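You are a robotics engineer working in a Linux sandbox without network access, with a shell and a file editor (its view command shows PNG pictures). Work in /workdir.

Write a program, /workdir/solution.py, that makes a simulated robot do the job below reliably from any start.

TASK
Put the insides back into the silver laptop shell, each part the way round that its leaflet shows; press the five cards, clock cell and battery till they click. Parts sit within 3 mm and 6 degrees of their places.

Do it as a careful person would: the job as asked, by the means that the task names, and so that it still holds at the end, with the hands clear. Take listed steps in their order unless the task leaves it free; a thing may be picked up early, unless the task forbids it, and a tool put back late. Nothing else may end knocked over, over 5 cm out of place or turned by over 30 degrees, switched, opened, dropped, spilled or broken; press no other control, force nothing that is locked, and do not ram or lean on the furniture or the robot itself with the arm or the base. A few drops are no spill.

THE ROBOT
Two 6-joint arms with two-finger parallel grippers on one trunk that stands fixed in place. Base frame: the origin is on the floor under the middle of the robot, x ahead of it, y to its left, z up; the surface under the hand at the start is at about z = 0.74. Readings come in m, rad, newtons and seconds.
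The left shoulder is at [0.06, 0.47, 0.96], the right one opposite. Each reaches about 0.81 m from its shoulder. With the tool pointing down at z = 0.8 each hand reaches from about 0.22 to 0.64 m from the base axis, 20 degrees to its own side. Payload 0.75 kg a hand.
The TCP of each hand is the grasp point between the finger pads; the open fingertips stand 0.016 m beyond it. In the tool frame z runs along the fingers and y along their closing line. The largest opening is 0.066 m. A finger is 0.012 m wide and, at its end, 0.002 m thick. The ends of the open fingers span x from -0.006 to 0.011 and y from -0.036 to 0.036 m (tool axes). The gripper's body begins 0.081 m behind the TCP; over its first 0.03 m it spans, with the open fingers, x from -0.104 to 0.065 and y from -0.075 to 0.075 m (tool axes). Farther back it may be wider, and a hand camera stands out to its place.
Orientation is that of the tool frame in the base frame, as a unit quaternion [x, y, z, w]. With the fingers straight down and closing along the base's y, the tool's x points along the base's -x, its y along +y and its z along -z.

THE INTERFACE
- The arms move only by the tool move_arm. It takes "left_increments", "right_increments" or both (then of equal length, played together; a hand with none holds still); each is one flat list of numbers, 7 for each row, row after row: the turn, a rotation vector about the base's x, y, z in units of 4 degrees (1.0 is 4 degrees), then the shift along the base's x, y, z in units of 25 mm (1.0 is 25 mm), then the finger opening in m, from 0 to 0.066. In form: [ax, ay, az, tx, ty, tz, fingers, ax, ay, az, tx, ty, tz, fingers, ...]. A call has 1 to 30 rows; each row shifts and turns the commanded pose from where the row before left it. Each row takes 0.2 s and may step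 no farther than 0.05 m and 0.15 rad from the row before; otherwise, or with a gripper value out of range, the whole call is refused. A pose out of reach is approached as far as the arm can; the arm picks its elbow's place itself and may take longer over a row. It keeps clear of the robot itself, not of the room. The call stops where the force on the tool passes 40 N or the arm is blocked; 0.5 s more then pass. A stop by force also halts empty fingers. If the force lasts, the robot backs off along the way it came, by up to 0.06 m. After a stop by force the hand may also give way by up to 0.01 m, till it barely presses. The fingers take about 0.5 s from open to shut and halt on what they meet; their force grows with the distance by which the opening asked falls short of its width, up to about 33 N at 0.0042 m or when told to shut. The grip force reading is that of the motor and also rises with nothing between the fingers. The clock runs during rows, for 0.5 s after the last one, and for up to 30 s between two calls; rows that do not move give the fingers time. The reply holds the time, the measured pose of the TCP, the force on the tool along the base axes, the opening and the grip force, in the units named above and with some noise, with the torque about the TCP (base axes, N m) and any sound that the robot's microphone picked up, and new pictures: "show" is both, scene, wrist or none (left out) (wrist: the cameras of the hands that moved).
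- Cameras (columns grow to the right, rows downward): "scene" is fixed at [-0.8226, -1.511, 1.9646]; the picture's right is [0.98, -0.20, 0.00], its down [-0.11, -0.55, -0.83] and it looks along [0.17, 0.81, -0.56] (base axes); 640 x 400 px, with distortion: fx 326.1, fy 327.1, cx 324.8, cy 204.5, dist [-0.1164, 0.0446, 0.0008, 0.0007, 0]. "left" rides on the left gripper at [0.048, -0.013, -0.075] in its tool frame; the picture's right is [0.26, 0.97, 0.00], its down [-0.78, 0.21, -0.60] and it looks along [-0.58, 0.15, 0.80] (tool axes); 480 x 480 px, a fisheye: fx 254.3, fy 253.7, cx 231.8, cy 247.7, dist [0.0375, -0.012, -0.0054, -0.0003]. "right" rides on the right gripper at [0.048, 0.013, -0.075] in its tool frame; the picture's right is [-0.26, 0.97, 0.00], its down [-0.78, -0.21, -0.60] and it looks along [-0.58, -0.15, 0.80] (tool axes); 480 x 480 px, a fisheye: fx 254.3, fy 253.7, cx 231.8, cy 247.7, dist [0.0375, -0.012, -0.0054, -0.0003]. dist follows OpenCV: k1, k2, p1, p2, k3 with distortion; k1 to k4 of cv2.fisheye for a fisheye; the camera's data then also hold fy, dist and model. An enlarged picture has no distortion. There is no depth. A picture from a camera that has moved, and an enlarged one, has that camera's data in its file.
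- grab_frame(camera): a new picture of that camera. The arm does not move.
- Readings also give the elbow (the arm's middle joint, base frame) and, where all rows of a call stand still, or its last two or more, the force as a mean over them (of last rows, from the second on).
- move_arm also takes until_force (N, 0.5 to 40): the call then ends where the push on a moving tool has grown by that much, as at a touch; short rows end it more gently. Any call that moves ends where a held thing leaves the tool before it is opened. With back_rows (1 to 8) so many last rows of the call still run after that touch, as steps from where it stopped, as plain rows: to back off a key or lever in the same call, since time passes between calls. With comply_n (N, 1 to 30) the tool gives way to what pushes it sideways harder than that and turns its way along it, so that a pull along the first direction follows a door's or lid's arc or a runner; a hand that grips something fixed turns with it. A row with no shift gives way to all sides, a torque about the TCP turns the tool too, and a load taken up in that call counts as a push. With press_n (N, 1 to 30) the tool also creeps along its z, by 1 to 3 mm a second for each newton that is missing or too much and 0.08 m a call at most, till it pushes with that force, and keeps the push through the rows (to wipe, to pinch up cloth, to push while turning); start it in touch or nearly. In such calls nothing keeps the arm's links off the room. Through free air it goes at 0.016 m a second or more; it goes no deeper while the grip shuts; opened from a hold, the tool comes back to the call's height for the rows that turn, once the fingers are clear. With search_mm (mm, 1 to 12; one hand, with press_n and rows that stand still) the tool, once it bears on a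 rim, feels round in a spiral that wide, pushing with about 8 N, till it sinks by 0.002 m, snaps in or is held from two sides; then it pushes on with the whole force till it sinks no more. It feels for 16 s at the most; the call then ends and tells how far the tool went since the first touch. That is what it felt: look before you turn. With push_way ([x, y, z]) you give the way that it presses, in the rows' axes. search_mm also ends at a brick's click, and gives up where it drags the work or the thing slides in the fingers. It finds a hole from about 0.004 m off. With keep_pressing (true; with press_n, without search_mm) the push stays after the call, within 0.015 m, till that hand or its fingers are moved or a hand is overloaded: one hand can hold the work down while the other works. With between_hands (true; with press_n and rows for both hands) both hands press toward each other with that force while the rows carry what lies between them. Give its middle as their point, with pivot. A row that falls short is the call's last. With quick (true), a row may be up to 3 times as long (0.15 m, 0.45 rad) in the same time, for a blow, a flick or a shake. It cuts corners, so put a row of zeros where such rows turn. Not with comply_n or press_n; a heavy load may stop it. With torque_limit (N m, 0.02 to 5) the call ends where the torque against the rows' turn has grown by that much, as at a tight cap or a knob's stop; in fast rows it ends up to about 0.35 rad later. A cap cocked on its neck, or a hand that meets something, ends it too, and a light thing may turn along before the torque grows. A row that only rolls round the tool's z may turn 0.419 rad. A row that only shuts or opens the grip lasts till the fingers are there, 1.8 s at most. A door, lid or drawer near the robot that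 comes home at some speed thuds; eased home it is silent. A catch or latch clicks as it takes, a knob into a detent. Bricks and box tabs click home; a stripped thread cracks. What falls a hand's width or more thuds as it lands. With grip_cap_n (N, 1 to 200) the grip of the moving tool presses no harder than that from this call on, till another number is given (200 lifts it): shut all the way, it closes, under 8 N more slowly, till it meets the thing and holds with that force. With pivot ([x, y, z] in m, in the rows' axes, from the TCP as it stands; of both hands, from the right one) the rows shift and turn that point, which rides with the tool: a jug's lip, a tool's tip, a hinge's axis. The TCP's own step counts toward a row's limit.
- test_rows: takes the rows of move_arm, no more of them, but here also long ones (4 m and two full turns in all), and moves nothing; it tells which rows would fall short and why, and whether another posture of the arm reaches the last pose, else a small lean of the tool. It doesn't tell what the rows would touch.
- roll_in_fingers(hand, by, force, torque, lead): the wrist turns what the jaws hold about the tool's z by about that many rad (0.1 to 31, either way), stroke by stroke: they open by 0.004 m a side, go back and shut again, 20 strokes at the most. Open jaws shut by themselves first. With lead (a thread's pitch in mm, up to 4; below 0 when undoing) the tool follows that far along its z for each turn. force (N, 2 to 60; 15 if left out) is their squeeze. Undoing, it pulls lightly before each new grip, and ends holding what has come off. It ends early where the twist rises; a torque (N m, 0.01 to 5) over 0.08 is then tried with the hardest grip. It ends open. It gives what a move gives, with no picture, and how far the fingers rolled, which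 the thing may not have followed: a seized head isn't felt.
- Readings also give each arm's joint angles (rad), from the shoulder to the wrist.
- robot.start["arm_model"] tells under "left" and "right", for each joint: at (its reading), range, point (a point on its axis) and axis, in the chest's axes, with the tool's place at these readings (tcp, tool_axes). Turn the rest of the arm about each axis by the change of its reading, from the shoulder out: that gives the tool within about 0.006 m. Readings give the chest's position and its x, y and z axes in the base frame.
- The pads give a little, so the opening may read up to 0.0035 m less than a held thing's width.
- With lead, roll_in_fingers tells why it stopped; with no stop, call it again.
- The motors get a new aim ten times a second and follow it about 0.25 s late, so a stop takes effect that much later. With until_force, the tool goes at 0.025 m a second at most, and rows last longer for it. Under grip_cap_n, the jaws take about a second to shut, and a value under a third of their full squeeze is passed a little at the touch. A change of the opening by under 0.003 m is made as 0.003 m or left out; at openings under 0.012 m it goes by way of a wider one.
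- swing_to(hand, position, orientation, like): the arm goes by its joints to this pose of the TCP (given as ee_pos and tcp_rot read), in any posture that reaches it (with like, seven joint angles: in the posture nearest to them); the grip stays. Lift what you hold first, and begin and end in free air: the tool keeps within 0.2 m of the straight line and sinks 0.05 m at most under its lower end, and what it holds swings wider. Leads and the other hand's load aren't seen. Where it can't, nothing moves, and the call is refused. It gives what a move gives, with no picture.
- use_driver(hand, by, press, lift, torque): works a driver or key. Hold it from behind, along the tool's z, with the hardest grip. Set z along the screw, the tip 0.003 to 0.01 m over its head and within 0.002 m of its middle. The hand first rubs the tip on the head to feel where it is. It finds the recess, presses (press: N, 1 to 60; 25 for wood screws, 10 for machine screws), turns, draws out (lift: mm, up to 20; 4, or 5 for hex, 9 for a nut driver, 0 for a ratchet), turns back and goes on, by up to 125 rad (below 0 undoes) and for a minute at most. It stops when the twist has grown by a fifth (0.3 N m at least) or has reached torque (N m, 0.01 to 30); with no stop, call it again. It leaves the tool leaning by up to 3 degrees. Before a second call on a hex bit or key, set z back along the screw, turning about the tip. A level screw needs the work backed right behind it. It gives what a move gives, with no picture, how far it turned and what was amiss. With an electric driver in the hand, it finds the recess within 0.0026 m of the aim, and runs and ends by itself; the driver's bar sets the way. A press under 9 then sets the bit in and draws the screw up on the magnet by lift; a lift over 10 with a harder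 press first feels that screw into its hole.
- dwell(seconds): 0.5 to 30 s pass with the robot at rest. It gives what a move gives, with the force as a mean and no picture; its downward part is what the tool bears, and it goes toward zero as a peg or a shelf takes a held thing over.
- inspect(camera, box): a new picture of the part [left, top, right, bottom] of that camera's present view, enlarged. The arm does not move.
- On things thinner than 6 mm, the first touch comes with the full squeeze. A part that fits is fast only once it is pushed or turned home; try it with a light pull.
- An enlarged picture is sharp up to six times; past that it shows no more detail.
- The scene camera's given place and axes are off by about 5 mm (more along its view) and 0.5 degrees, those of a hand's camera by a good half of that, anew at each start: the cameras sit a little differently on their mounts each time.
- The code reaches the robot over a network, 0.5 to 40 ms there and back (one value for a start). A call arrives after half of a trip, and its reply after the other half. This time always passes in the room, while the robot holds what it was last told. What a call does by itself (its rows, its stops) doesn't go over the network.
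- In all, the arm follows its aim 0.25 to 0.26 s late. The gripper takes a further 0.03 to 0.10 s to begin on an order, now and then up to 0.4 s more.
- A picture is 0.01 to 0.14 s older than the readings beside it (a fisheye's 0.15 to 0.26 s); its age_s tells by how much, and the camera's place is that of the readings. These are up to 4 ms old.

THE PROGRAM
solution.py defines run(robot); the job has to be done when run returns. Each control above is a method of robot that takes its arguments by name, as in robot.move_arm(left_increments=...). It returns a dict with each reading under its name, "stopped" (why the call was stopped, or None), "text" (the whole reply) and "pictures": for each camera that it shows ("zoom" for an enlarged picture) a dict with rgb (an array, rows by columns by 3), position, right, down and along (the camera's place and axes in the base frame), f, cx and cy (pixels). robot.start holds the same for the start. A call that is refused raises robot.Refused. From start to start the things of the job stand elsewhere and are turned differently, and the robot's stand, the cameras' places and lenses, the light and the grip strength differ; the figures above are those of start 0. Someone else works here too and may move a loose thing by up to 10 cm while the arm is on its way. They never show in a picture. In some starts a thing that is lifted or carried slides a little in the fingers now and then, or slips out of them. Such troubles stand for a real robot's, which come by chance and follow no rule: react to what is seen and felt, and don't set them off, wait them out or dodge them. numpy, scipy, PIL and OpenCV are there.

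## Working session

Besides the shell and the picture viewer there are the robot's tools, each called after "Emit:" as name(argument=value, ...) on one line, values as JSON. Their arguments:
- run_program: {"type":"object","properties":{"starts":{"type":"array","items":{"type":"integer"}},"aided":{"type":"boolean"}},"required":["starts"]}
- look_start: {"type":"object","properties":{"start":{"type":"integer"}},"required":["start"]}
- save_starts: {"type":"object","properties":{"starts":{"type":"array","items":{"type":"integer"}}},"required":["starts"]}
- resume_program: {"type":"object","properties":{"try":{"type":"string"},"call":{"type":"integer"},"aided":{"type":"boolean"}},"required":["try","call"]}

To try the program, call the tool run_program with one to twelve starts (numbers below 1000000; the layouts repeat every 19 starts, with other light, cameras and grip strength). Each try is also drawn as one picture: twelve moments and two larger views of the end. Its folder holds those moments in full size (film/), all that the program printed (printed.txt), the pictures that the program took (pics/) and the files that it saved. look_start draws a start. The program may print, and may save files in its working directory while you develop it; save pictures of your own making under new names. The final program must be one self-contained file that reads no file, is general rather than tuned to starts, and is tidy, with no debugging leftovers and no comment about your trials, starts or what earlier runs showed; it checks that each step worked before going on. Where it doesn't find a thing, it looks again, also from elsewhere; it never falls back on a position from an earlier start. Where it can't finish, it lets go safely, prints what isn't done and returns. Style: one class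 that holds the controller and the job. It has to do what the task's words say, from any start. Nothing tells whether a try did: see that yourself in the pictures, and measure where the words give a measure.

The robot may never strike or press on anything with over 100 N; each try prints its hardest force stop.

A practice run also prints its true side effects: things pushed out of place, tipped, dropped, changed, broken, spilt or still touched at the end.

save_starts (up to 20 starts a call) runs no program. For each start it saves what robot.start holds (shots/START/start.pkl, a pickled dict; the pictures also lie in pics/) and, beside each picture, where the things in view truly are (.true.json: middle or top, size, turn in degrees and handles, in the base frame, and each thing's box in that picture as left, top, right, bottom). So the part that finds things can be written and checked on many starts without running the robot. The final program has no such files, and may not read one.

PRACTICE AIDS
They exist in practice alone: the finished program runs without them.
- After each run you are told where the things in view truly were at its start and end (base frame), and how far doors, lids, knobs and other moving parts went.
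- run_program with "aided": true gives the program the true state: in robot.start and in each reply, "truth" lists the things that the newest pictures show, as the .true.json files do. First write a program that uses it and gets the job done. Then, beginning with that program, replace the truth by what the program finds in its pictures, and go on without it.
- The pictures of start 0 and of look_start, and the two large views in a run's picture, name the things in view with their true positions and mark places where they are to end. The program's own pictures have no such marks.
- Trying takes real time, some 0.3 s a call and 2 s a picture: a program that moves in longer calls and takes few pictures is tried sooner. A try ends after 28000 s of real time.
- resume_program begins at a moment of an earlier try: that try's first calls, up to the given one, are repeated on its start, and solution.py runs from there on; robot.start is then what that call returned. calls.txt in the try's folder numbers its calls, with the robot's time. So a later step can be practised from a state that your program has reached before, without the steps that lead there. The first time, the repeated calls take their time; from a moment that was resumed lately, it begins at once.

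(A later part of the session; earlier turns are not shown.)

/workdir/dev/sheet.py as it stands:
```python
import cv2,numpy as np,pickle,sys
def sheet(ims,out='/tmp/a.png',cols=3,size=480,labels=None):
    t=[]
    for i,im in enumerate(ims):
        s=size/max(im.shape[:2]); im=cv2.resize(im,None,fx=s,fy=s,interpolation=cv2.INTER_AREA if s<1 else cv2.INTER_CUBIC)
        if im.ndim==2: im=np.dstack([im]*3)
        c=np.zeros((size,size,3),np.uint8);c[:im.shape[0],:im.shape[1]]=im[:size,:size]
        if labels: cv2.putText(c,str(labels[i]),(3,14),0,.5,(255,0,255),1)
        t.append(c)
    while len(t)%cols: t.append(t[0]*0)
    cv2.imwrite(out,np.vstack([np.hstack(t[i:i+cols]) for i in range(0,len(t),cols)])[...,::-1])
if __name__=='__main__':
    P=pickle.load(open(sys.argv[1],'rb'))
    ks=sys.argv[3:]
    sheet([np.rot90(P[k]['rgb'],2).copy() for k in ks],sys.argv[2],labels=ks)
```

```bash
cd /workdir; cat > /tmp/v.py <<'E'
import sys;sys.path.insert(0,'dev')
from sheet import *
am,tr,out=pickle.load(open('runs/013_start3/P.pkl','rb'))
b=[o[2]['rgb'] for o in out if o[0]=='board']
sheet([np.rot90(b[i],2).copy() for i in (0,1,2,3,4,6,7,8,9)],size=600)
for s in range(19):
    st=pickle.load(open(f'shots/{s}/start.pkl','rb'))
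    import json
    t=json.load(open(f'shots/{s}/pics/000_scene.true.json'))
    sh=[x for x in t if 'shell' in x['name']][0]
    print(s,st['arm_model']['left']['point'][1],st['arm_model']['right']['point'][1],st['chest position'],sh['centre'],sh['yaw'],sh['foot_top_z'])
print(st['arm_model']['right'])
E
python3 /tmp/v.py
```

```text
Traceback (most recent call last):
  File "/tmp/v.py", line 10, in <module>
    sh=[x for x in t if 'shell' in x['name']][0]
                                   ~^^^^^^^^
TypeError: string indices must be integers, not 'str'
```

View /tmp/a.png

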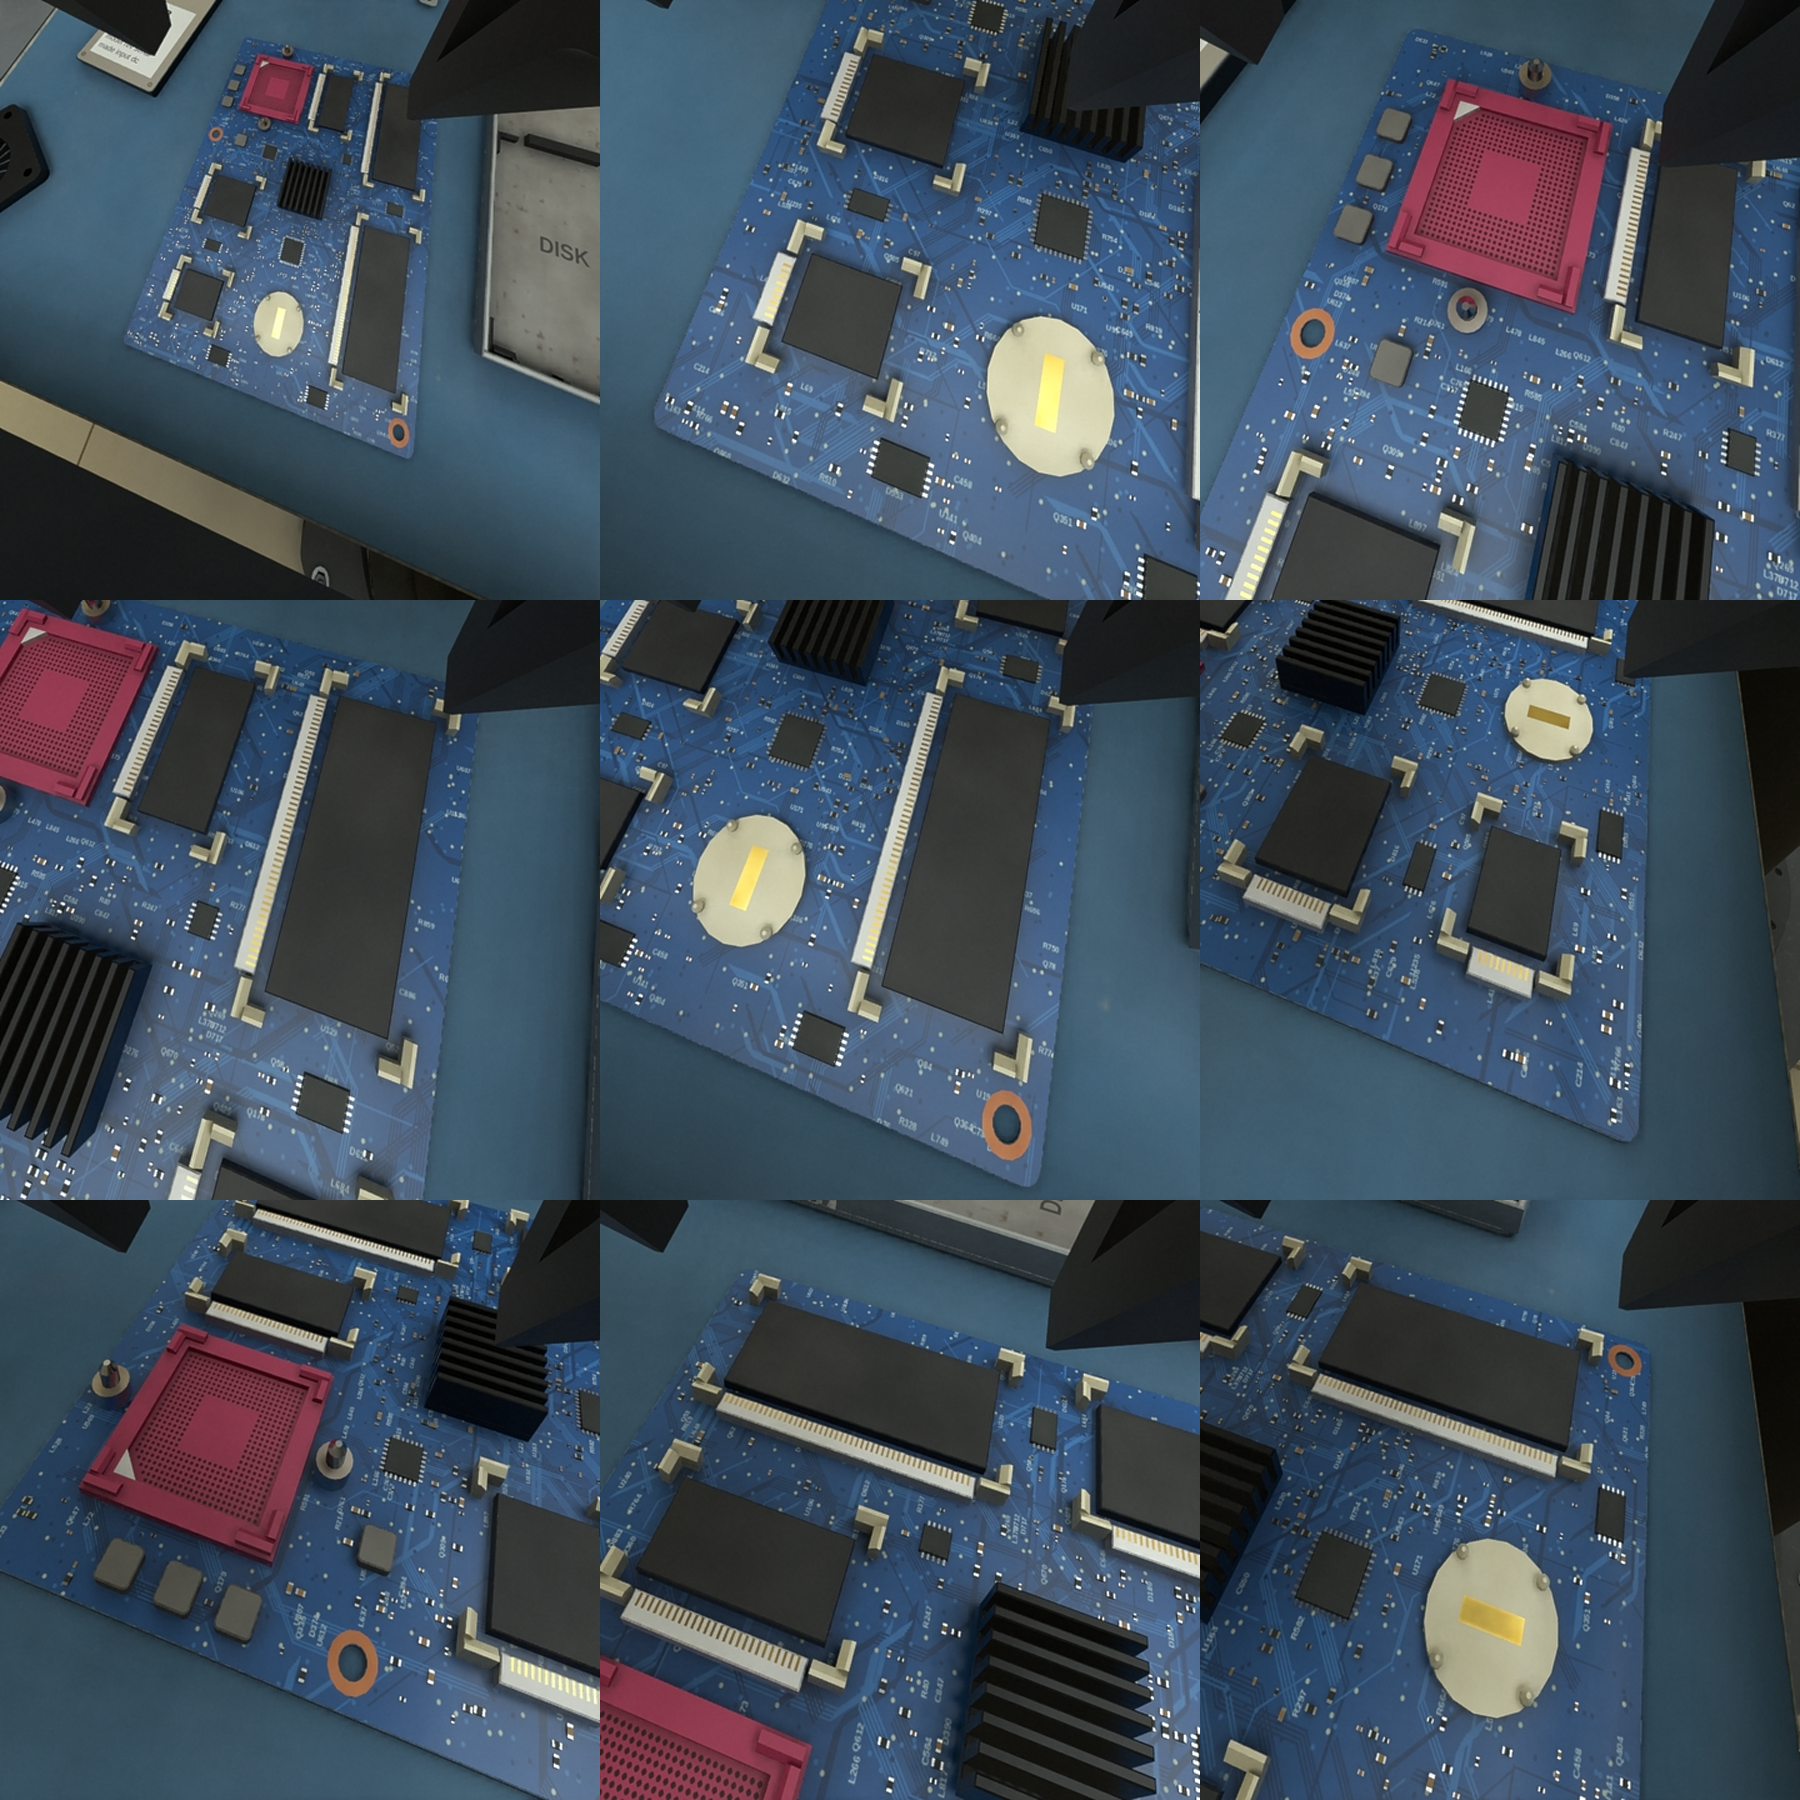

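```bash
cd /workdir; cat > /tmp/v.py <<'E'
import sys;sys.path.insert(0,'dev')
import json,pickle,numpy as np
for s in range(19):
    st=pickle.load(open(f'shots/{s}/start.pkl','rb'))
    T={}
    for n in('scene','left','right'):
        t=json.load(open(f'shots/{s}/pics/000_{n}.true.json'))['things']
        for x in t: T[(x['name'],tuple(x['centre']))]=x
    sh=[x for x in T.values() if 'shell' in x['name']][0]
    ab={'silver laptop shell':'SH','blue main board':'B','black blower':'bl','disk caddy':'cad','slim disc drive':'DR','card reader':'rd','small port board':'po','yellow charging jack':'ja','small speaker':'sp','left lid hinge':'hl','right lid hinge':'hr','copper heat pipe':'pi','dual core chip':'ch','long battery block':'bat','memory card':'me'}
    print(s,' '.join('%s %d,%d,%d'%(ab.get(x['name'],x['name']),x['centre'][0]*100+.5,round(x['centre'][1]*100),x['yaw']) for x in T.values()),sh['foot_top_z'][0],st['arm_model']['left']['point'][1][1])
print(st['arm_model']['right'])
E
python3 /tmp/v.py
```

```text
0 SH 41,3,96 B 38,35,-89 bl 32,52,-95 cad 44,50,-87 DR 39,-26,-90 rd 28,-41,92 po 43,-38,-38 ja 29,-32,-154 sp 59,29,-88 hl 67,41,-49 sp 62,-10,-66 hr 67,35,83 pi 56,42,-86 ch 66,-42,5 bat 63,9,-76 me 64,-22,-85 0.74 0.47
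1 SH 46,9,-91 B 36,39,-89 bl 28,58,-66 cad 40,59,-6 DR 33,-22,-113 rd 37,-37,65 po 28,4,-32 ja 48,-42,19 sp 71,45,-111 hl 64,23,-125 sp 73,-31,174 hr 78,44,-67 pi 68,33,18 ch 57,-37,1 bat 65,7,-93 me 56,-17,-89 0.74 0.47
2 SH 38,-2,88 B 37,28,-85 bl 28,46,2 cad 38,44,168 DR 31,-32,19 rd 36,-46,45 po 71,-36,32 ja 42,-29,164 sp 72,34,-43 hl 57,16,79 sp 73,-27,179 hr 63,9,82 pi 55,31,-95 ch 59,-46,1 bat 61,-7,119 me 58,-26,-89 0.74 0.47
3 SH 36,0,-93 B 30,29,-90 bl 26,49,-36 cad 38,43,-99 DR 29,-33,-104 rd 27,-48,129 po 64,-46,59 ja 31,-23,-102 sp 65,26,102 hl 56,48,0 sp 54,-17,-170 hr 69,35,-163 pi 49,28,-97 ch 53,-46,-2 bat 56,2,-79 me 54,-27,-92 0.74 0.47
4 SH 37,5,-86 B 33,34,-88 bl 23,51,88 cad 33,49,-39 DR 29,-24,158 rd 30,-39,-55 po 21,-36,109 sp 59,28,-63 hl 50,56,-170 sp 66,-34,-178 hr 58,18,161 pi 63,40,12 ch 55,-38,1 bat 58,2,104 me 54,-18,-89 me 54,-25,91 0.74 0.47
5 SH 42,0,-92 B 39,29,-84 bl 30,49,-53 cad 43,44,-86 DR 32,-33,70 rd 34,-49,92 po 25,-19,-172 ja 54,-52,69 sp 70,37,19 hl 64,27,-96 sp 64,-17,-45 hr 62,17,48 pi 59,43,124 ch 56,-45,3 bat 60,-2,-86 me 55,-26,-87 0.74 0.47
6 SH 44,-6,-88 B 38,24,-84 bl 30,38,-96 cad 42,42,-55 DR 35,-33,-97 rd 40,-53,95 po 27,-10,33 ja 33,-46,85 sp 63,-22,64 hl 61,13,-43 sp 69,-28,161 hr 69,28,-176 pi 62,21,3 ch 60,-49,8 bat 64,-4,-94 me 57,-29,-82 0.74 0.47
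7 SH 39,4,-90 B 30,33,-96 bl 28,50,60 cad 38,51,6 DR 28,-22,1 rd 35,-38,-30 po 33,-46,-95 ja 27,-43,93 sp 71,31,66 sp 63,-22,-72 hr 63,32,2 pi 52,32,-72 ch 53,-41,0 bat 59,-4,109 me 53,-21,-90 me 53,-28,90 0.74 0.47
8 SH 35,-2,-88 B 33,31,-114 bl 26,50,-73 DR 29,-32,-93 rd 22,-48,-26 po 30,-49,-173 ja 31,-41,51 sp 57,-19,-22 sp 69,-40,-83 hr 72,35,36 pi 57,26,-164 ch 53,-47,3 bat 59,2,-75 me 52,-28,-87 me 52,-34,93 storage card 53,-40,-87 0.74 0.47
9 SH 42,4,-89 B 35,37,-95 bl 33,55,-86 cad 44,53,101 DR 32,-25,165 rd 40,-40,-58 po 29,-38,-64 ja 27,-8,-32 sp 71,35,12 hl 70,50,149 sp 61,-9,-115 hr 69,42,77 pi 59,32,-59 ch 66,-42,-6 bat 63,7,-88 me 68,-23,-96 0.74 0.47
10 SH 32,5,-95 B 25,35,-86 bl 21,50,177 cad 33,49,-87 DR 25,-27,-86 rd 27,-46,43 po 26,-38,66 ja 21,-43,-80 sp 57,22,-153 hl 53,56,-1 sp 69,-33,-95 hr 55,46,-70 pi 64,34,-164 ch 49,-40,5 bat 55,8,-79 me 47,-21,-85 0.74 0.47
11 SH 39,14,-87 B 33,42,-89 bl 24,66,-10 cad 40,60,-116 DR 30,-17,-94 rd 24,-30,-136 po 72,-25,114 ja 31,-29,-86 sp 56,30,-161 hl 67,34,143 sp 61,-2,-139 hr 66,45,-6 pi 53,53,-89 ch 53,-34,2 bat 57,13,-91 me 53,-14,-88 0.74 0.47
12 SH 37,14,-92 B 32,46,-88 bl 26,63,154 cad 39,59,-87 DR 31,-15,-88 rd 28,-32,-26 po 36,-26,-4 ja 29,-26,-112 sp 65,41,156 hl 59,37,158 sp 55,-6,-109 hr 66,52,15 pi 50,52,-88 ch 54,-34,2 bat 60,16,-96 me 53,-14,-88 0.74 0.47
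13 SH 37,9,-93 B 37,40,-88 bl 23,61,-101 cad 37,55,-86 DR 29,-22,-109 rd 26,-39,-39 po 34,-37,-101 ja 62,-40,106 sp 54,17,3 hl 72,39,-167 sp 54,-7,-25 hr 58,26,90 pi 52,46,-87 ch 53,-38,-3 bat 61,8,-95 me 53,-19,-93 0.74 0.47
14 SH 43,-3,-90 B 32,28,-89 bl 23,42,159 cad 35,48,139 DR 32,-36,-88 rd 29,-47,-90 po 22,-42,177 ja 45,-52,15 hl 62,20,89 sp 61,-27,-174 hr 61,40,-106 pi 58,29,169 ch 53,-46,0 bat 61,-1,81 me 53,-26,-90 me 53,-33,90 0.74 0.47
15 SH 38,9,-93 B 30,38,-86 bl 27,55,82 cad 38,56,-30 DR 30,-20,-91 rd 27,-36,26 po 20,0,75 ja 22,-42,-14 sp 54,56,-77 hl 67,42,-68 sp 60,-10,-169 hr 60,33,59 pi 51,38,106 bat 57,16,-104 me 53,-16,-92 me 52,-23,88 0.74 0.47
16 SH 38,10,-94 B 30,39,-89 bl 23,51,-4 cad 33,58,79 DR 30,-20,-100 rd 28,-40,46 po 28,-31,122 ja 20,-21,-75 sp 60,54,30 hl 61,43,-26 sp 66,-26,-139 hr 59,29,-6 pi 50,45,-88 ch 52,-37,0 bat 61,4,-84 me 52,-18,-90 0.74 0.47
17 SH 35,5,-94 B 31,34,-94 bl 26,56,-148 cad 38,51,72 DR 28,-26,-155 rd 36,-46,11 po 37,-39,-2 ja 60,-24,-93 sp 63,36,-112 hl 57,20,87 sp 59,-10,-82 hr 69,27,-2 pi 50,39,-90 ch 54,-38,2 bat 55,5,-106 me 53,-19,-88 0.74 0.47
18 SH 44,-1,-89 B 41,28,-86 bl 34,52,134 cad 44,42,-80 DR 34,-31,-80 rd 31,-44,-84 po 41,-44,-38 ja 36,-50,8 sp 65,15,-56 hl 60,21,-180 sp 70,-30,38 hr 76,33,139 pi 64,37,119 ch 61,-45,8 bat 64,-9,-71 me 58,-26,-82 0.74 0.47
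{'at': [0.58154, 0.10751, 0.0, 1.50395, -0.00087, 1.55177, 0.57735], 'range': [[-3.05433, 3.05433], [-1.81514, 1.22173], [0.0, 0.0], [0.03491, 3.10669], [-3.05433, 3.05433], [-1.8326, 2.19911], [-3.05433, 3.05433]], 'point': [[0.06, -0.47, -0.0481], [0.06, -0.47, 0.0], [0.06, -0.47, 0.0], [0.1364, -0.4198, 0.2919], [0.3034, -0.31, 0.2837], [0.3869, -0.2551, 0.2796], [0.385, -0.2564, 0.1749]], 'axis': [[0.0, 0.0, 1.0], [-0.5494, 0.8356, 0.0], [0.0, 0.0, 0.0], [-0.5494, 0.8356, 0.0], [0.8349, 0.5489, -0.0407], [-0.5494, 0.8356, -0.0009], [-0.0176, -0.0126, -0.9998]], 'slides': [False, False, False, False, False, False, False], 'tcp': [0.3834, -0.2576, 0.0799], 'tool_axes': [[-0.9999, -0.0034, 0.0169], [-0.0036, 0.9999, -0.0126], [-0.0168, -0.0126, -0.9998]]}
```

```bash
cd /workdir; mkdir -p src; cat > src/a_geom.py <<'E'
import numpy as np
import cv2
from scipy.spatial.transform import Rotation

MM = 1e-3
DEG = np.pi / 180
UP = np.array([0., 0., 1.])


def turn(vector):
    return cv2.Rodrigues(np.asarray(vector, float))[0]


def turn_vector(matrix):
    return Rotation.from_matrix(matrix[:3, :3]).as_rotvec()


def pose(position=(0, 0, 0), rotation=None):
    matrix = np.eye(4)
    matrix[:3, 3] = position
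    if rotation is not None:
        matrix[:3, :3] = rotation
    return matrix


def flat(x, y, z, yaw=0.):
    return pose((x, y, z), turn(UP * yaw))


def inverse(matrix):
    return pose(-matrix[:3, 3] @ matrix[:3, :3], matrix[:3, :3].T)


def apply(matrix, points):
    return np.asarray(points) @ matrix[:3, :3].T + matrix[:3, 3]


def shifted(matrix, shift):
    return pose(matrix[:3, 3] + shift, matrix[:3, :3])


def nudged(matrix, step):
    """The pose moved by a shift and a turn about its own origin, both in the outer axes."""
    return pose(matrix[:3, 3] + step[:3], turn(step[3:]) @ matrix[:3, :3])


def difference(goal, start):
    return np.r_[goal[:3, 3] - start[:3, 3], turn_vector(goal[:3, :3] @ start[:3, :3].T)]


def yaw_of(matrix):
    return np.arctan2(matrix[1, 0] - matrix[0, 1], matrix[0, 0] + matrix[1, 1])


def wrap(angle):
    return (angle + np.pi) % (2 * np.pi) - np.pi


def norm(vector):
    return np.linalg.norm(vector, axis=-1)


def unit(vector):
    return vector / np.maximum(norm(vector), 1e-12)[..., None]


def tool_axes(heading, lean=0., roll=0.):
    """Tool rotation: fingers down, leaning toward `heading`, closing across it."""
    return turn(UP * heading) @ turn([0, -lean, 0]) @ turn([roll, 0, 0]) @ np.diag([-1., 1., -1.])


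# Arm geometry. Joint angles are those of the right arm; the left arm's are mirrored on reading.
HANDS = ('left', 'right')
SHOULDER = {'left': np.array([.06, .47, .96]), 'right': np.array([.06, -.47, .96])}
MIRROR = {'left': np.array([-1, 1, 1, -1, 1, -1]), 'right': np.ones(6)}
UPPER_ARM, CRANK, FOREARM, HAND = np.hypot(.3, .06), np.arctan2(.06, .3), .3, .1998
LOW = np.array([-3.054, -1.815, .035, -3.054, -1.833, -3.054])
HIGH = np.array([3.054, 1.222, 3.107, 3.054, 2.199, 3.054])
FLANGE = np.array([[0., 0, 1], [0, 1, 0], [-1, 0, 0]])


def forward(hand, q):
    """Tool pose and Jacobian at the joint angles q."""
    waist = turn([0, 0, q[0]])
    elbow = SHOULDER[hand] + UPPER_ARM * waist @ [np.sin(q[1] + CRANK), 0, np.cos(q[1] + CRANK)]
    forearm = waist @ turn([0, q[1] + q[2] - np.pi / 2, 0])
    wrist = elbow + FOREARM * forearm[:, 0]
    palm = forearm @ turn([q[3], 0, 0]) @ turn([0, q[4], 0])
    tcp = wrist + HAND * palm[:, 0]
    axes = np.array([UP, waist[:, 1], waist[:, 1], forearm[:, 0], palm[:, 1], palm[:, 0]])
    points = np.array([SHOULDER[hand], SHOULDER[hand], elbow, wrist, wrist, wrist])
    jacobian = np.vstack([np.cross(axes, tcp - points).T, axes.T])
    return pose(tcp, palm @ turn([q[5], 0, 0]) @ FLANGE), jacobian


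def backward(hand, tool, near=None):
    """Joint angles of a tool pose with the wrist bent down (or as at `near`); None beyond reach."""
    reach = tool[:3, 3] - HAND * tool[:3, 2] - SHOULDER[hand]
    radius, length = np.hypot(*reach[:2]), norm(reach)
    bend = (length ** 2 - UPPER_ARM ** 2 - FOREARM ** 2) / (2 * UPPER_ARM * FOREARM)
    if abs(bend) > 1:
        return None
    bend = np.arccos(bend)
    upper = np.arctan2(radius, reach[2]) - np.arctan2(FOREARM * np.sin(bend), UPPER_ARM + FOREARM * np.cos(bend))
    q = np.array([np.arctan2(reach[1], reach[0]), upper - CRANK, bend + CRANK, 0, 0, 0])
    rest = (turn([0, 0, q[0]]) @ turn([0, q[1] + q[2] - np.pi / 2, 0])).T @ tool[:3, :3] @ FLANGE.T
    q[3:] = np.arctan2(rest[1, 0], -rest[2, 0]), np.arccos(np.clip(rest[0, 0], -1, 1)), np.arctan2(rest[0, 1], rest[0, 2])
    if near is not None and abs(wrap(q[3] - near[3])) > np.pi / 2 and q[4] + near[4] < .8:
        q[3:] = wrap(q[3] + np.pi), -q[4], wrap(q[5] + np.pi)
    return q
E
cat > /tmp/v.py <<'E'
exec(open('src/a_geom.py').read())
import pickle
np.set_printoptions(precision=2,suppress=True,linewidth=170)
am,tr,out=pickle.load(open('runs/013_start3/P.pkl','rb'))
E=[];Q=[]
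for tag,h,p,r in out:
    q=np.array(r[h+'_joint angles'])[[0,1,3,4,5,6]]*MIRROR[h]
    T=pose(r[h+'_ee_pos'],Rotation.from_quat(r[h+'_tcp_rot']).as_matrix())
    F,_=forward(h,q);d=difference(T,F);E.append(np.r_[d[:3]@T[:3,:3],d[3:]@T[:3,:3]]*1e3)
    b=backward(h,T,q);Q.append((b-q)*1e3 if b is not None else q*0)
print(np.mean(E,0),np.std(E,0),np.median(np.abs(Q),0),np.abs(Q).max(0))
print(r)
print(np.array([p['position'],p['right'],p['down'],p['along']]).tolist())
E
python3 /tmp/v.py
```

```text
[ 0.03 -0.04 -0.36  0.02 -0.88 -0.05] [0.36 0.4  0.41 1.   1.07 1.55] [0.52 1.98 1.82 1.11 1.17 1.2 ] [ 2.02 10.32 22.85  3.97 12.4   5.51]
{'right_ee_pos': [0.4333, -0.0143, 0.8349], 'right_tcp_rot': [0.696, -0.696, -0.126, -0.122], 'right_ft_force': [-8.7, -8.5, 0.4], 'right_mean force': [-8.86, -8.88, 1.19], 'right_wrist_torque': [0.07, -0.01, -0.1], 'right_finger_gap': 0.066, 'right_finger_force': 0.1, 'right_joint angles': [0.801, 0.801, 0.0, 1.122, 0.297, 0.984, -0.908], 'right_elbow': [0.239, -0.2859, 1.1261], "right joints allow a turn about the tool's z of": [3.84, -2.094]}
[[0.4213, -0.0865, 0.8888], [-0.9666, 0.2386, 0.0935], [0.2088, 0.5217, 0.8272], [0.1486, 0.819, -0.5542]]
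```

```bash
cd /workdir; cat > dev/lib1.py <<'E'
import pickle, time
np.set_printoptions(precision=2,suppress=True,linewidth=170)
SAGK=np.array([0,.048,.025,0,0,0])
class Y:
    def __init__(s,robot):
        s.r=robot;s.last=robot.start;s.gap={h:.066 for h in HANDS}
        s.off={'left':np.radians([-0.46,0.37,-0.52,1.56,2.6,0.59])*MIRROR['left'],'right':np.radians([0.72,-0.28,-0.23,-2.5,0.48,2.15])}
        s.cmd={h:pose(s.read(h)[:3,3]+[0,0,.009],np.diag([-1.,1,-1])) for h in HANDS};s.pics=[]
    def read(s,h): return pose(s.last[h+'_ee_pos'],Rotation.from_quat(s.last[h+'_tcp_rot']).as_matrix())
    def q(s,h): return np.array(s.last[h+'_joint angles'])[[0,1,3,4,5,6]]*MIRROR[h]
    def true(s,h):
        q=s.q(h);return forward(h,q+s.off[h])[0]@inverse(forward(h,q)[0])@s.read(h)
    def tip(s,h): return apply(s.true(h),[0,0,.016])
    def rows(s,h,poses,step=.02,extra=0,gap=None,**kw):
        if gap is not None: s.gap[h]=gap
        R=[]
        for T in poses:
            d=difference(T,s.cmd[h]);n=max(1,int(np.ceil(max(norm(d[:3])/step,norm(d[3:])/min(.12,step*8)))))
            R+=[list(d[3:]/n/(4*DEG))+list(d[:3]/n/.025)+[s.gap[h]]]*n;s.cmd[h]=T
        R+=[[0]*6+[s.gap[h]]]*extra
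        for i in range(0,len(R),30):
            s.last=s.r.move_arm(**{h+'_increments':[float(v) for r in R[i:i+30] for v in r]},**kw)
            if s.last['stopped']: print('STOP',s.last['stopped']);s.cmd[h]=shifted(s.read(h),[0,0,.005]);break
    def rel(s,h,d,w=(0,0,0),**kw): s.rows(h,[nudged(s.cmd[h],np.r_[d,w])],**kw)
    def go(s,h,tip,R,it=2,**kw):
        T=pose(np.array(tip)-R[:,2]*.016,R)
        for i in range(it):
            d=difference(T,s.true(h));s.rel(h,d[:3],d[3:],**kw)
    def say(s,h,tag,names=(),pic=True):
        if pic:
            r=s.r.grab_frame(camera=h);s.pics.append((tag,r['pictures'][h]))
            tr=[(t['name'][:9],t['centre'],t['yaw'],t['tilt']) for t in r.get('truth',[]) if any(n in t['name'] for n in names)]
        else: tr=''
        print(tag,'tip',s.tip(h)*1e3,'F',s.last[h+'_ft_force'],'gap',s.last[h+'_finger_gap'],s.last[h+'_finger_force'],tr)
    def save(s): pickle.dump(s.pics,open('P.pkl','wb'))
def truth(robot,n): return [t for t in robot.start['truth'] if n in t['name']][0]
E
cat > dev/t1.py <<'E'
def run(robot):
    y=Y(robot);h='left';N=('caddy',)
    c=truth(robot,'caddy');C=flat(*c['centre'][:2],.74,c['yaw']*DEG)
    # finger pictures from the other hand
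    y.go('left',[.36,.03,.93],tool_axes(-90*DEG,60*DEG),it=1,step=.04)
    for i,(hd,g) in enumerate(((0,.066),(0,.02),(-90,.02),(-90,.0))):
        y.go('right',[.36,-.06,.95],tool_axes(90*DEG,70*DEG),it=2 if i==0 else 0,step=.04)
        y.go('left',[.375,.0,.91],turn([0,0,0])@tool_axes(-90*DEG,10*DEG)@turn([0,0,hd*DEG]),it=1,gap=g,extra=3)
        y.pics.append(('fing',robot.grab_frame(camera='right')['pictures']['right']))
        y.pics.append(('fing',robot.inspect(camera='right',box=[150,100,330,280])['pictures']['zoom']))
    y.go('right',[.3,-.4,1.],tool_axes(0),it=1,step=.04)
    # corner grip
    b=unit(np.array([1.,1.,0]));corner=np.array([.035,-.05,0]);inward=np.array([-1,1,0])/2**.5
    P=apply(C,corner+inward*.020);hd=yaw_of(C)+135*DEG
    R=tool_axes(hd)
    y.go(h,P+[0,0,.1],R,it=1,gap=.066,step=.04);y.go(h,P+[0,0,.02],R);y.say(h,'above',N)
    y.rel(h,[0,0,-.035],until_force=4,step=.004);print(y.last['text'][:600]);y.say(h,'touch',N)
    y.rel(h,[0,0,.0],extra=3);y.say(h,'hold',N,False)
    y.rel(h,[0,0,.003],extra=1);y.say(h,'up3',N,False)
    y.rel(h,[0,0,0],gap=0,extra=6,grip_cap_n=12);y.say(h,'grip12',N)
    y.rel(h,[0,0,0],gap=0,extra=6,grip_cap_n=200);y.say(h,'grip',N)
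    y.rel(h,[0,0,.04],step=.004);y.say(h,'lift',N)
    y.rel(h,[0,0,-.04],step=.004);y.rel(h,[0,0,0],gap=.066,extra=3);y.rel(h,[0,0,.06]);y.say(h,'end',N)
    y.save()
E
cat src/a_geom.py dev/lib1.py dev/t1.py > solution.py
```

```text
(no output)
```

Emit:
run_program(starts=[3], aided=true)

```text
start 3: the program ran to its end; ended at 41 s after 34 calls; force stops 2, the hardest at 51 N; side effects: none; picture: runs/014_start3/film.png
truly, at the start (base frame, m): silver laptop shell middle [0.363, 0.001, 0.749], turned -93.0 degrees; blue main board middle [0.299, 0.289, 0.748], turned -90.0 degrees; black blower middle [0.259, 0.488, 0.745], turned -36.0 degrees; disk caddy middle [0.384, 0.432, 0.745], turned -99.0 degrees; slim disc drive middle [0.294, -0.334, 0.747], turned -104.0 degrees; card reader middle [0.273, -0.478, 0.744], turned 129.0 degrees; small port board middle [0.638, -0.456, 0.744], turned 59.0 degrees; yellow charging jack middle [0.307, -0.228, 0.747], turned -102.0 degrees; small speaker middle [0.654, 0.263, 0.746], turned 102.0 degrees; left lid hinge middle [0.563, 0.481, 0.766], turned 0.0 degrees; small speaker middle [0.535, -0.172, 0.746], turned -170.0 degrees; right lid hinge middle [0.688, 0.348, 0.766], turned -163.0 degrees; copper heat pipe middle [0.489, 0.28, 0.746], turned -97.0 degrees; dual core chip middle [0.531, -0.464, 0.755], turned -2.0 degrees; long battery block middle [0.558, 0.025, 0.749], turned -79.0 degrees; memory card middle [0.538, -0.268, 0.754], turned -92.0 degrees
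truly, at the end (base frame, m): silver laptop shell middle [0.363, 0.001, 0.749], turned -93.0 degrees; blue main board middle [0.299, 0.289, 0.748], turned -90.0 degrees; black blower middle [0.259, 0.488, 0.745], turned -36.0 degrees; disk caddy middle [0.405, 0.446, 0.745], turned -104.0 degrees; slim disc drive middle [0.294, -0.334, 0.747], turned -104.0 degrees; card reader middle [0.273, -0.478, 0.744], turned 129.0 degrees; small port board middle [0.638, -0.456, 0.744], turned 59.0 degrees; yellow charging jack middle [0.307, -0.228, 0.747], turned -102.0 degrees; left lid hinge middle [0.563, 0.481, 0.766], turned 0.0 degrees; small speaker middle [0.535, -0.172, 0.746], turned -170.0 degrees; right lid hinge middle [0.688, 0.348, 0.766], turned -163.0 degrees; copper heat pipe middle [0.489, 0.28, 0.746], turned -97.0 degrees; dual core chip middle [0.531, -0.464, 0.755], turned -2.0 degrees; long battery block middle [0.558, 0.025, 0.749], turned -79.0 degrees; memory card middle [0.538, -0.268, 0.754], turned -92.0 degrees; memory card middle [0.536, -0.333, 0.754], turned 88.0 degrees
above tip [345.89 418.7  759.01] F [0.8, -0.6, 3.0] gap 0.066 0.1 [('disk cadd', [0.384, 0.432, 0.745], -99.0, 0)]
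STOP stopped in row 7 (left hand): the force on the tool changed by as much as was asked; the commanded pose now lies on the row's line, as far along as the tool got
clock: 28.4
left_ee_pos: [0.3514, 0.4177, 0.7561]
left_tcp_rot: [-0.289, 0.957, -0.003, 0.022]
left_ft_force: [-2.3, -0.9, 0.0]
left_wrist_torque: [-0.01, -0.1, -0.03]
left_finger_gap: 0.066
left_finger_force: 0.1
left_joint angles: [0.187, 0.332, 0.0, 2.346, -0.035, 0.422, 0.805]
left_elbow: [0.2111, 0.4413, 1.224]
right_ee_pos: [0.3089, -0.4021, 1.0198]
right_tcp_rot: [-0.01, 1.0, -0.023, 0.006]
right_ft_force: [0.5, 0.1, 1.4]
right_wrist_torque: [0.02, 0.1, 0.02]
right_finger_gap: 0.066
right_finger_force: 0.1
right_joint angles: [0.304, -0.323, 0.0, 2.042, -0.047, 1.426, 0.288]
right_elbow
touch tip [345.33 419.05 739.3 ] F [-2.3, -0.9, 0.0] gap 0.066 0.1 [('disk cadd', [0.384, 0.432, 0.745], -99.0, 0)]
hold tip [345.1  419.04 739.4 ] F [2.8, 0.3, -1.3] gap 0.066 0.1 
up3 tip [343.9  419.36 739.64] F [5.4, -0.8, -5.8] gap 0.066 0.2 
grip12 tip [341.05 418.91 740.12] F [3.8, -0.2, 0.1] gap 0.0492 9.8 [('disk cadd', [0.384, 0.434, 0.745], -100.0, 0)]
grip tip [341.12 418.91 740.2 ] F [2.3, -0.8, -1.3] gap 0.0479 30.7 [('disk cadd', [0.385, 0.434, 0.745], -100.0, 0)]
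STOP stopped in row 3 (left hand): the held thing left the tool; the commanded pose is now the measured one
lift tip [339.99 419.31 747.82] F [2.7, -0.8, -1.1] gap 0.0 25.4 [('disk cadd', [0.405, 0.446, 0.745], -104.0, 0)]
STOP stopped in row 8 (left hand): the force on the tool passed its limit at 46 N (the readings are from after the stop); the commanded pose is now the measured one
STOP stopped in row 1 (left hand): the force on the tool passed its limit at 51 N (the readings are from after the stop); the commanded pose is now the measured one
end tip [320.55 437.9  797.76] F [0.4, 1.1, -5.2] gap 0.066 0.1 [('disk cadd', [0.405, 0.446, 0.745], -104.0, 0)]
```

```bash
cd /workdir; cat > dev/show.py <<'E'
import sys;sys.path.insert(0,'dev')
from sheet import *
P=pickle.load(open('runs/%s/P.pkl'%sys.argv[1],'rb'))
idx=[int(a) for a in sys.argv[4:]] or range(len(P))
sheet([np.rot90(P[i][1]['rgb'],2).copy() for i in idx],cols=int(sys.argv[2]),size=int(sys.argv[3]),labels=['%d %s'%(i,P[i][0]) for i in idx])
E
python3 dev/show.py 014_start3 3 480 1 3 5 7 11 12
```

```text
(no output)
```

View /tmp/a.png

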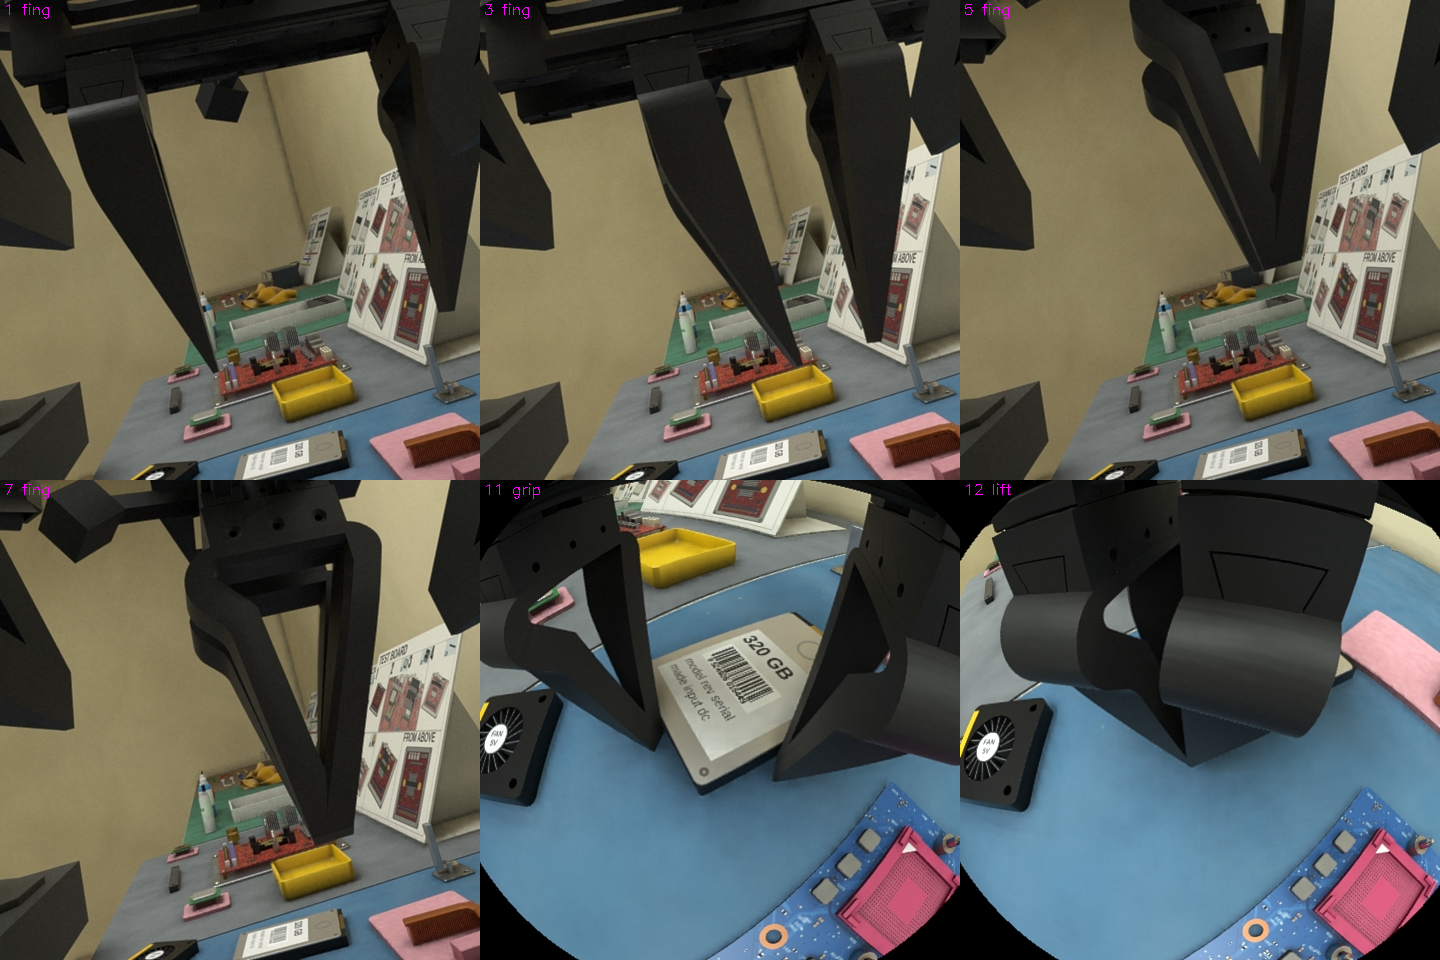

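```bash
cd /workdir; cat > dev/t2.py <<'E'
def run(robot):
    y=Y(robot);h='left';N=('caddy',)
    R=tool_axes(0,0,12*DEG)
    P=np.array([.42,.56,.74])
    y.go(h,P+[0,0,.1],R,it=1,gap=.066,step=.04);y.go(h,P+[0,0,.02],R);y.say(h,'above',N)
    low=-1 if R[2,1]>0 else 1
    print('low finger',low)
    y.rel(h,[0,0,-.035],until_force=4,step=.004,grip_cap_n=1);y.say(h,'touch',N,False)
    y.rel(h,[0,0,-.008],extra=1,step=.004);y.say(h,'press',N,False)
    for i in range(5):
        y.rel(h,[0,-low*.004,0],step=.002);y.say(h,'side',N,i==4)
    y.rel(h,[0,0,.03],step=.01);y.say(h,'up',N)
    y.rel(h,[0,0,0],extra=10);y.say(h,'wait',N,False)
    y.rel(h,[0,0,.1],grip_cap_n=200)
    # drive
    h='right';N=('drive','shell','jack')
    c=truth(robot,'drive');P=np.array([*c['centre'][:2],.7535])
    R=tool_axes(0)
    y.go(h,P+[0,0,.08],R,it=1,gap=.066,step=.04);y.go(h,P+[0,0,.015],R);y.say(h,'above',N)
    y.rel(h,[0,0,-.035],until_force=4,step=.004);y.say(h,'touch',N,False)
    y.rel(h,[0,0,-.006],extra=1,step=.004);y.say(h,'press',N,False)
    y.rel(h,[.04,0,0],step=.004);y.say(h,'drag',N)
    y.rel(h,[.03,0,0],[0,0,11*DEG],step=.004);y.say(h,'turn',N)
    y.rel(h,[0,.05,0],step=.004);y.say(h,'drag y',N)
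    for i in range(4): y.rel(h,[0,.015,0],step=.004);y.say(h,'drag y',N)
    y.rel(h,[0,0,.06]);y.say(h,'end',N)
    y.save()
E
cat src/a_geom.py dev/lib1.py dev/t2.py > solution.py
```

```text
(no output)
```

Emit:
run_program(starts=[3], aided=true)

```text
start 3: the program ran to its end; ended at 39 s after 38 calls; force stops 1, the hardest at 41 N; side effects: none; picture: runs/015_start3/film.png
truly, at the start (base frame, m): silver laptop shell middle [0.363, 0.001, 0.749], turned -93.0 degrees; blue main board middle [0.299, 0.289, 0.748], turned -90.0 degrees; black blower middle [0.259, 0.488, 0.745], turned -36.0 degrees; disk caddy middle [0.384, 0.432, 0.745], turned -99.0 degrees; slim disc drive middle [0.294, -0.334, 0.747], turned -104.0 degrees; card reader middle [0.273, -0.478, 0.744], turned 129.0 degrees; small port board middle [0.638, -0.456, 0.744], turned 59.0 degrees; yellow charging jack middle [0.307, -0.228, 0.747], turned -102.0 degrees; small speaker middle [0.654, 0.263, 0.746], turned 102.0 degrees; left lid hinge middle [0.563, 0.481, 0.766], turned 0.0 degrees; small speaker middle [0.535, -0.172, 0.746], turned -170.0 degrees; right lid hinge middle [0.688, 0.348, 0.766], turned -163.0 degrees; copper heat pipe middle [0.489, 0.28, 0.746], turned -97.0 degrees; dual core chip middle [0.531, -0.464, 0.755], turned -2.0 degrees; long battery block middle [0.558, 0.025, 0.749], turned -79.0 degrees; memory card middle [0.538, -0.268, 0.754], turned -92.0 degrees
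truly, at the end (base frame, m): silver laptop shell middle [0.363, 0.001, 0.749], turned -93.0 degrees; blue main board middle [0.299, 0.289, 0.748], turned -90.0 degrees; black blower middle [0.259, 0.488, 0.745], turned -36.0 degrees; disk caddy middle [0.384, 0.432, 0.745], turned -99.0 degrees; slim disc drive middle [0.297, -0.328, 0.747], turned -103.0 degrees; card reader middle [0.273, -0.478, 0.744], turned 129.0 degrees; small port board middle [0.638, -0.456, 0.744], turned 59.0 degrees; yellow charging jack middle [0.307, -0.19, 0.747], turned -119.0 degrees; left lid hinge middle [0.563, 0.481, 0.766], turned 0.0 degrees; small speaker middle [0.535, -0.172, 0.746], turned -170.0 degrees; right lid hinge middle [0.688, 0.348, 0.766], turned -163.0 degrees; dual core chip middle [0.531, -0.464, 0.755], turned -2.0 degrees; long battery block middle [0.558, 0.025, 0.749], turned -79.0 degrees; memory card middle [0.538, -0.268, 0.754], turned -92.0 degrees; memory card middle [0.536, -0.333, 0.754], turned 88.0 degrees; storage card middle [0.537, -0.396, 0.754], turned -92.0 degrees
48 574.66 762.76] F [0.2, -0.9, -5.3] gap 0.066 0.0 
above tip [ 290.91 -337.63  767.06] F [-4.2, -2.9, 2.8] gap 0.066 0.0 [('silver la', [0.363, 0.001, 0.749], -93.0, 0), ('slim disc', [0.294, -0.334, 0.747], -104.0, 0), ('yellow ch', [0.307, -0.228, 0.747], -102.0, 0)]
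STOP stopped in row 6 (right hand): the force on the tool changed by as much as was asked; the commanded pose now lies on the row's line, as far along as the tool got
touch tip [ 291.92 -336.83  755.22] F [-0.6, -1.4, 3.2] gap 0.0657 0.1 
press tip [ 292.13 -336.46  754.92] F [-6.5, -5.6, 24.3] gap 0.0653 0.1 
STOP stopped in row 5 (right hand): the force on the tool passed its limit at 41 N (the readings are from after the stop); the commanded pose is now the measured one
drag tip [ 293.46 -336.4   755.25] F [1.7, -0.7, 6.6] gap 0.0653 0.1 [('silver la', [0.363, 0.001, 0.749], -93.0, 0), ('slim disc', [0.295, -0.334, 0.747], -104.0, 0), ('yellow ch', [0.307, -0.228, 0.747], -102.0, 0)]
turn tip [ 318.65 -334.04  755.73] F [-8.7, -1.8, 9.1] gap 0.066 0.0 [('silver la', [0.363, 0.001, 0.749], -93.0, 0), ('slim disc', [0.295, -0.333, 0.747], -104.0, 0), ('yellow ch', [0.307, -0.228, 0.747], -102.0, 0)]
drag y tip [ 323.69 -290.3   755.52] F [-5.4, -4.3, 2.9] gap 0.066 0.0 [('silver la', [0.363, 0.001, 0.749], -93.0, 0), ('slim disc', [0.297, -0.328, 0.747], -103.0, 0), ('yellow ch', [0.307, -0.228, 0.747], -102.0, 0)]
drag y tip [ 323.83 -276.9   754.78] F [-5.0, -4.3, 2.3] gap 0.066 0.0 [('silver la', [0.363, 0.001, 0.749], -93.0, 0), ('slim disc', [0.297, -0.328, 0.747], -103.0, 0), ('yellow ch', [0.307, -0.228, 0.747], -102.0, 0)]
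drag y tip [ 323.15 -261.61  755.12] F [-4.2, -6.9, 2.6] gap 0.066 0.0 [('silver la', [0.363, 0.001, 0.749], -93.0, 0), ('slim disc', [0.297, -0.328, 0.747], -103.0, 0), ('yellow ch', [0.307, -0.217, 0.747], -110.0, 0)]
drag y tip [ 324.57 -246.44  755.31] F [-3.9, -5.8, 3.4] gap 0.066 0.0 [('silver la', [0.363, 0.001, 0.749], -93.0, 0), ('slim disc', [0.297, -0.328, 0.747], -103.0, 0), ('yellow ch', [0.31, -0.201, 0.747], -124.0, 0)]
drag y tip [ 324.94 -234.08  755.18] F [-4.3, -9.0, 6.8] gap 0.0653 0.0 [('silver la', [0.363, 0.001, 0.749], -93.0, 0), ('slim disc', [0.297, -0.328, 0.747], -103.0, 0), ('yellow ch', [0.308, -0.19, 0.748], -117.0, 2)]
end tip [ 322.03 -231.59  805.13] F [0.3, 0.0, -4.0] gap 0.066 0.1 [('silver la', [0.363, 0.001, 0.749], -93.0, 0), ('slim disc', [0.297, -0.328, 0.747], -103.0, 0), ('yellow ch', [0.307, -0.19, 0.747], -119.0, 0)]
```

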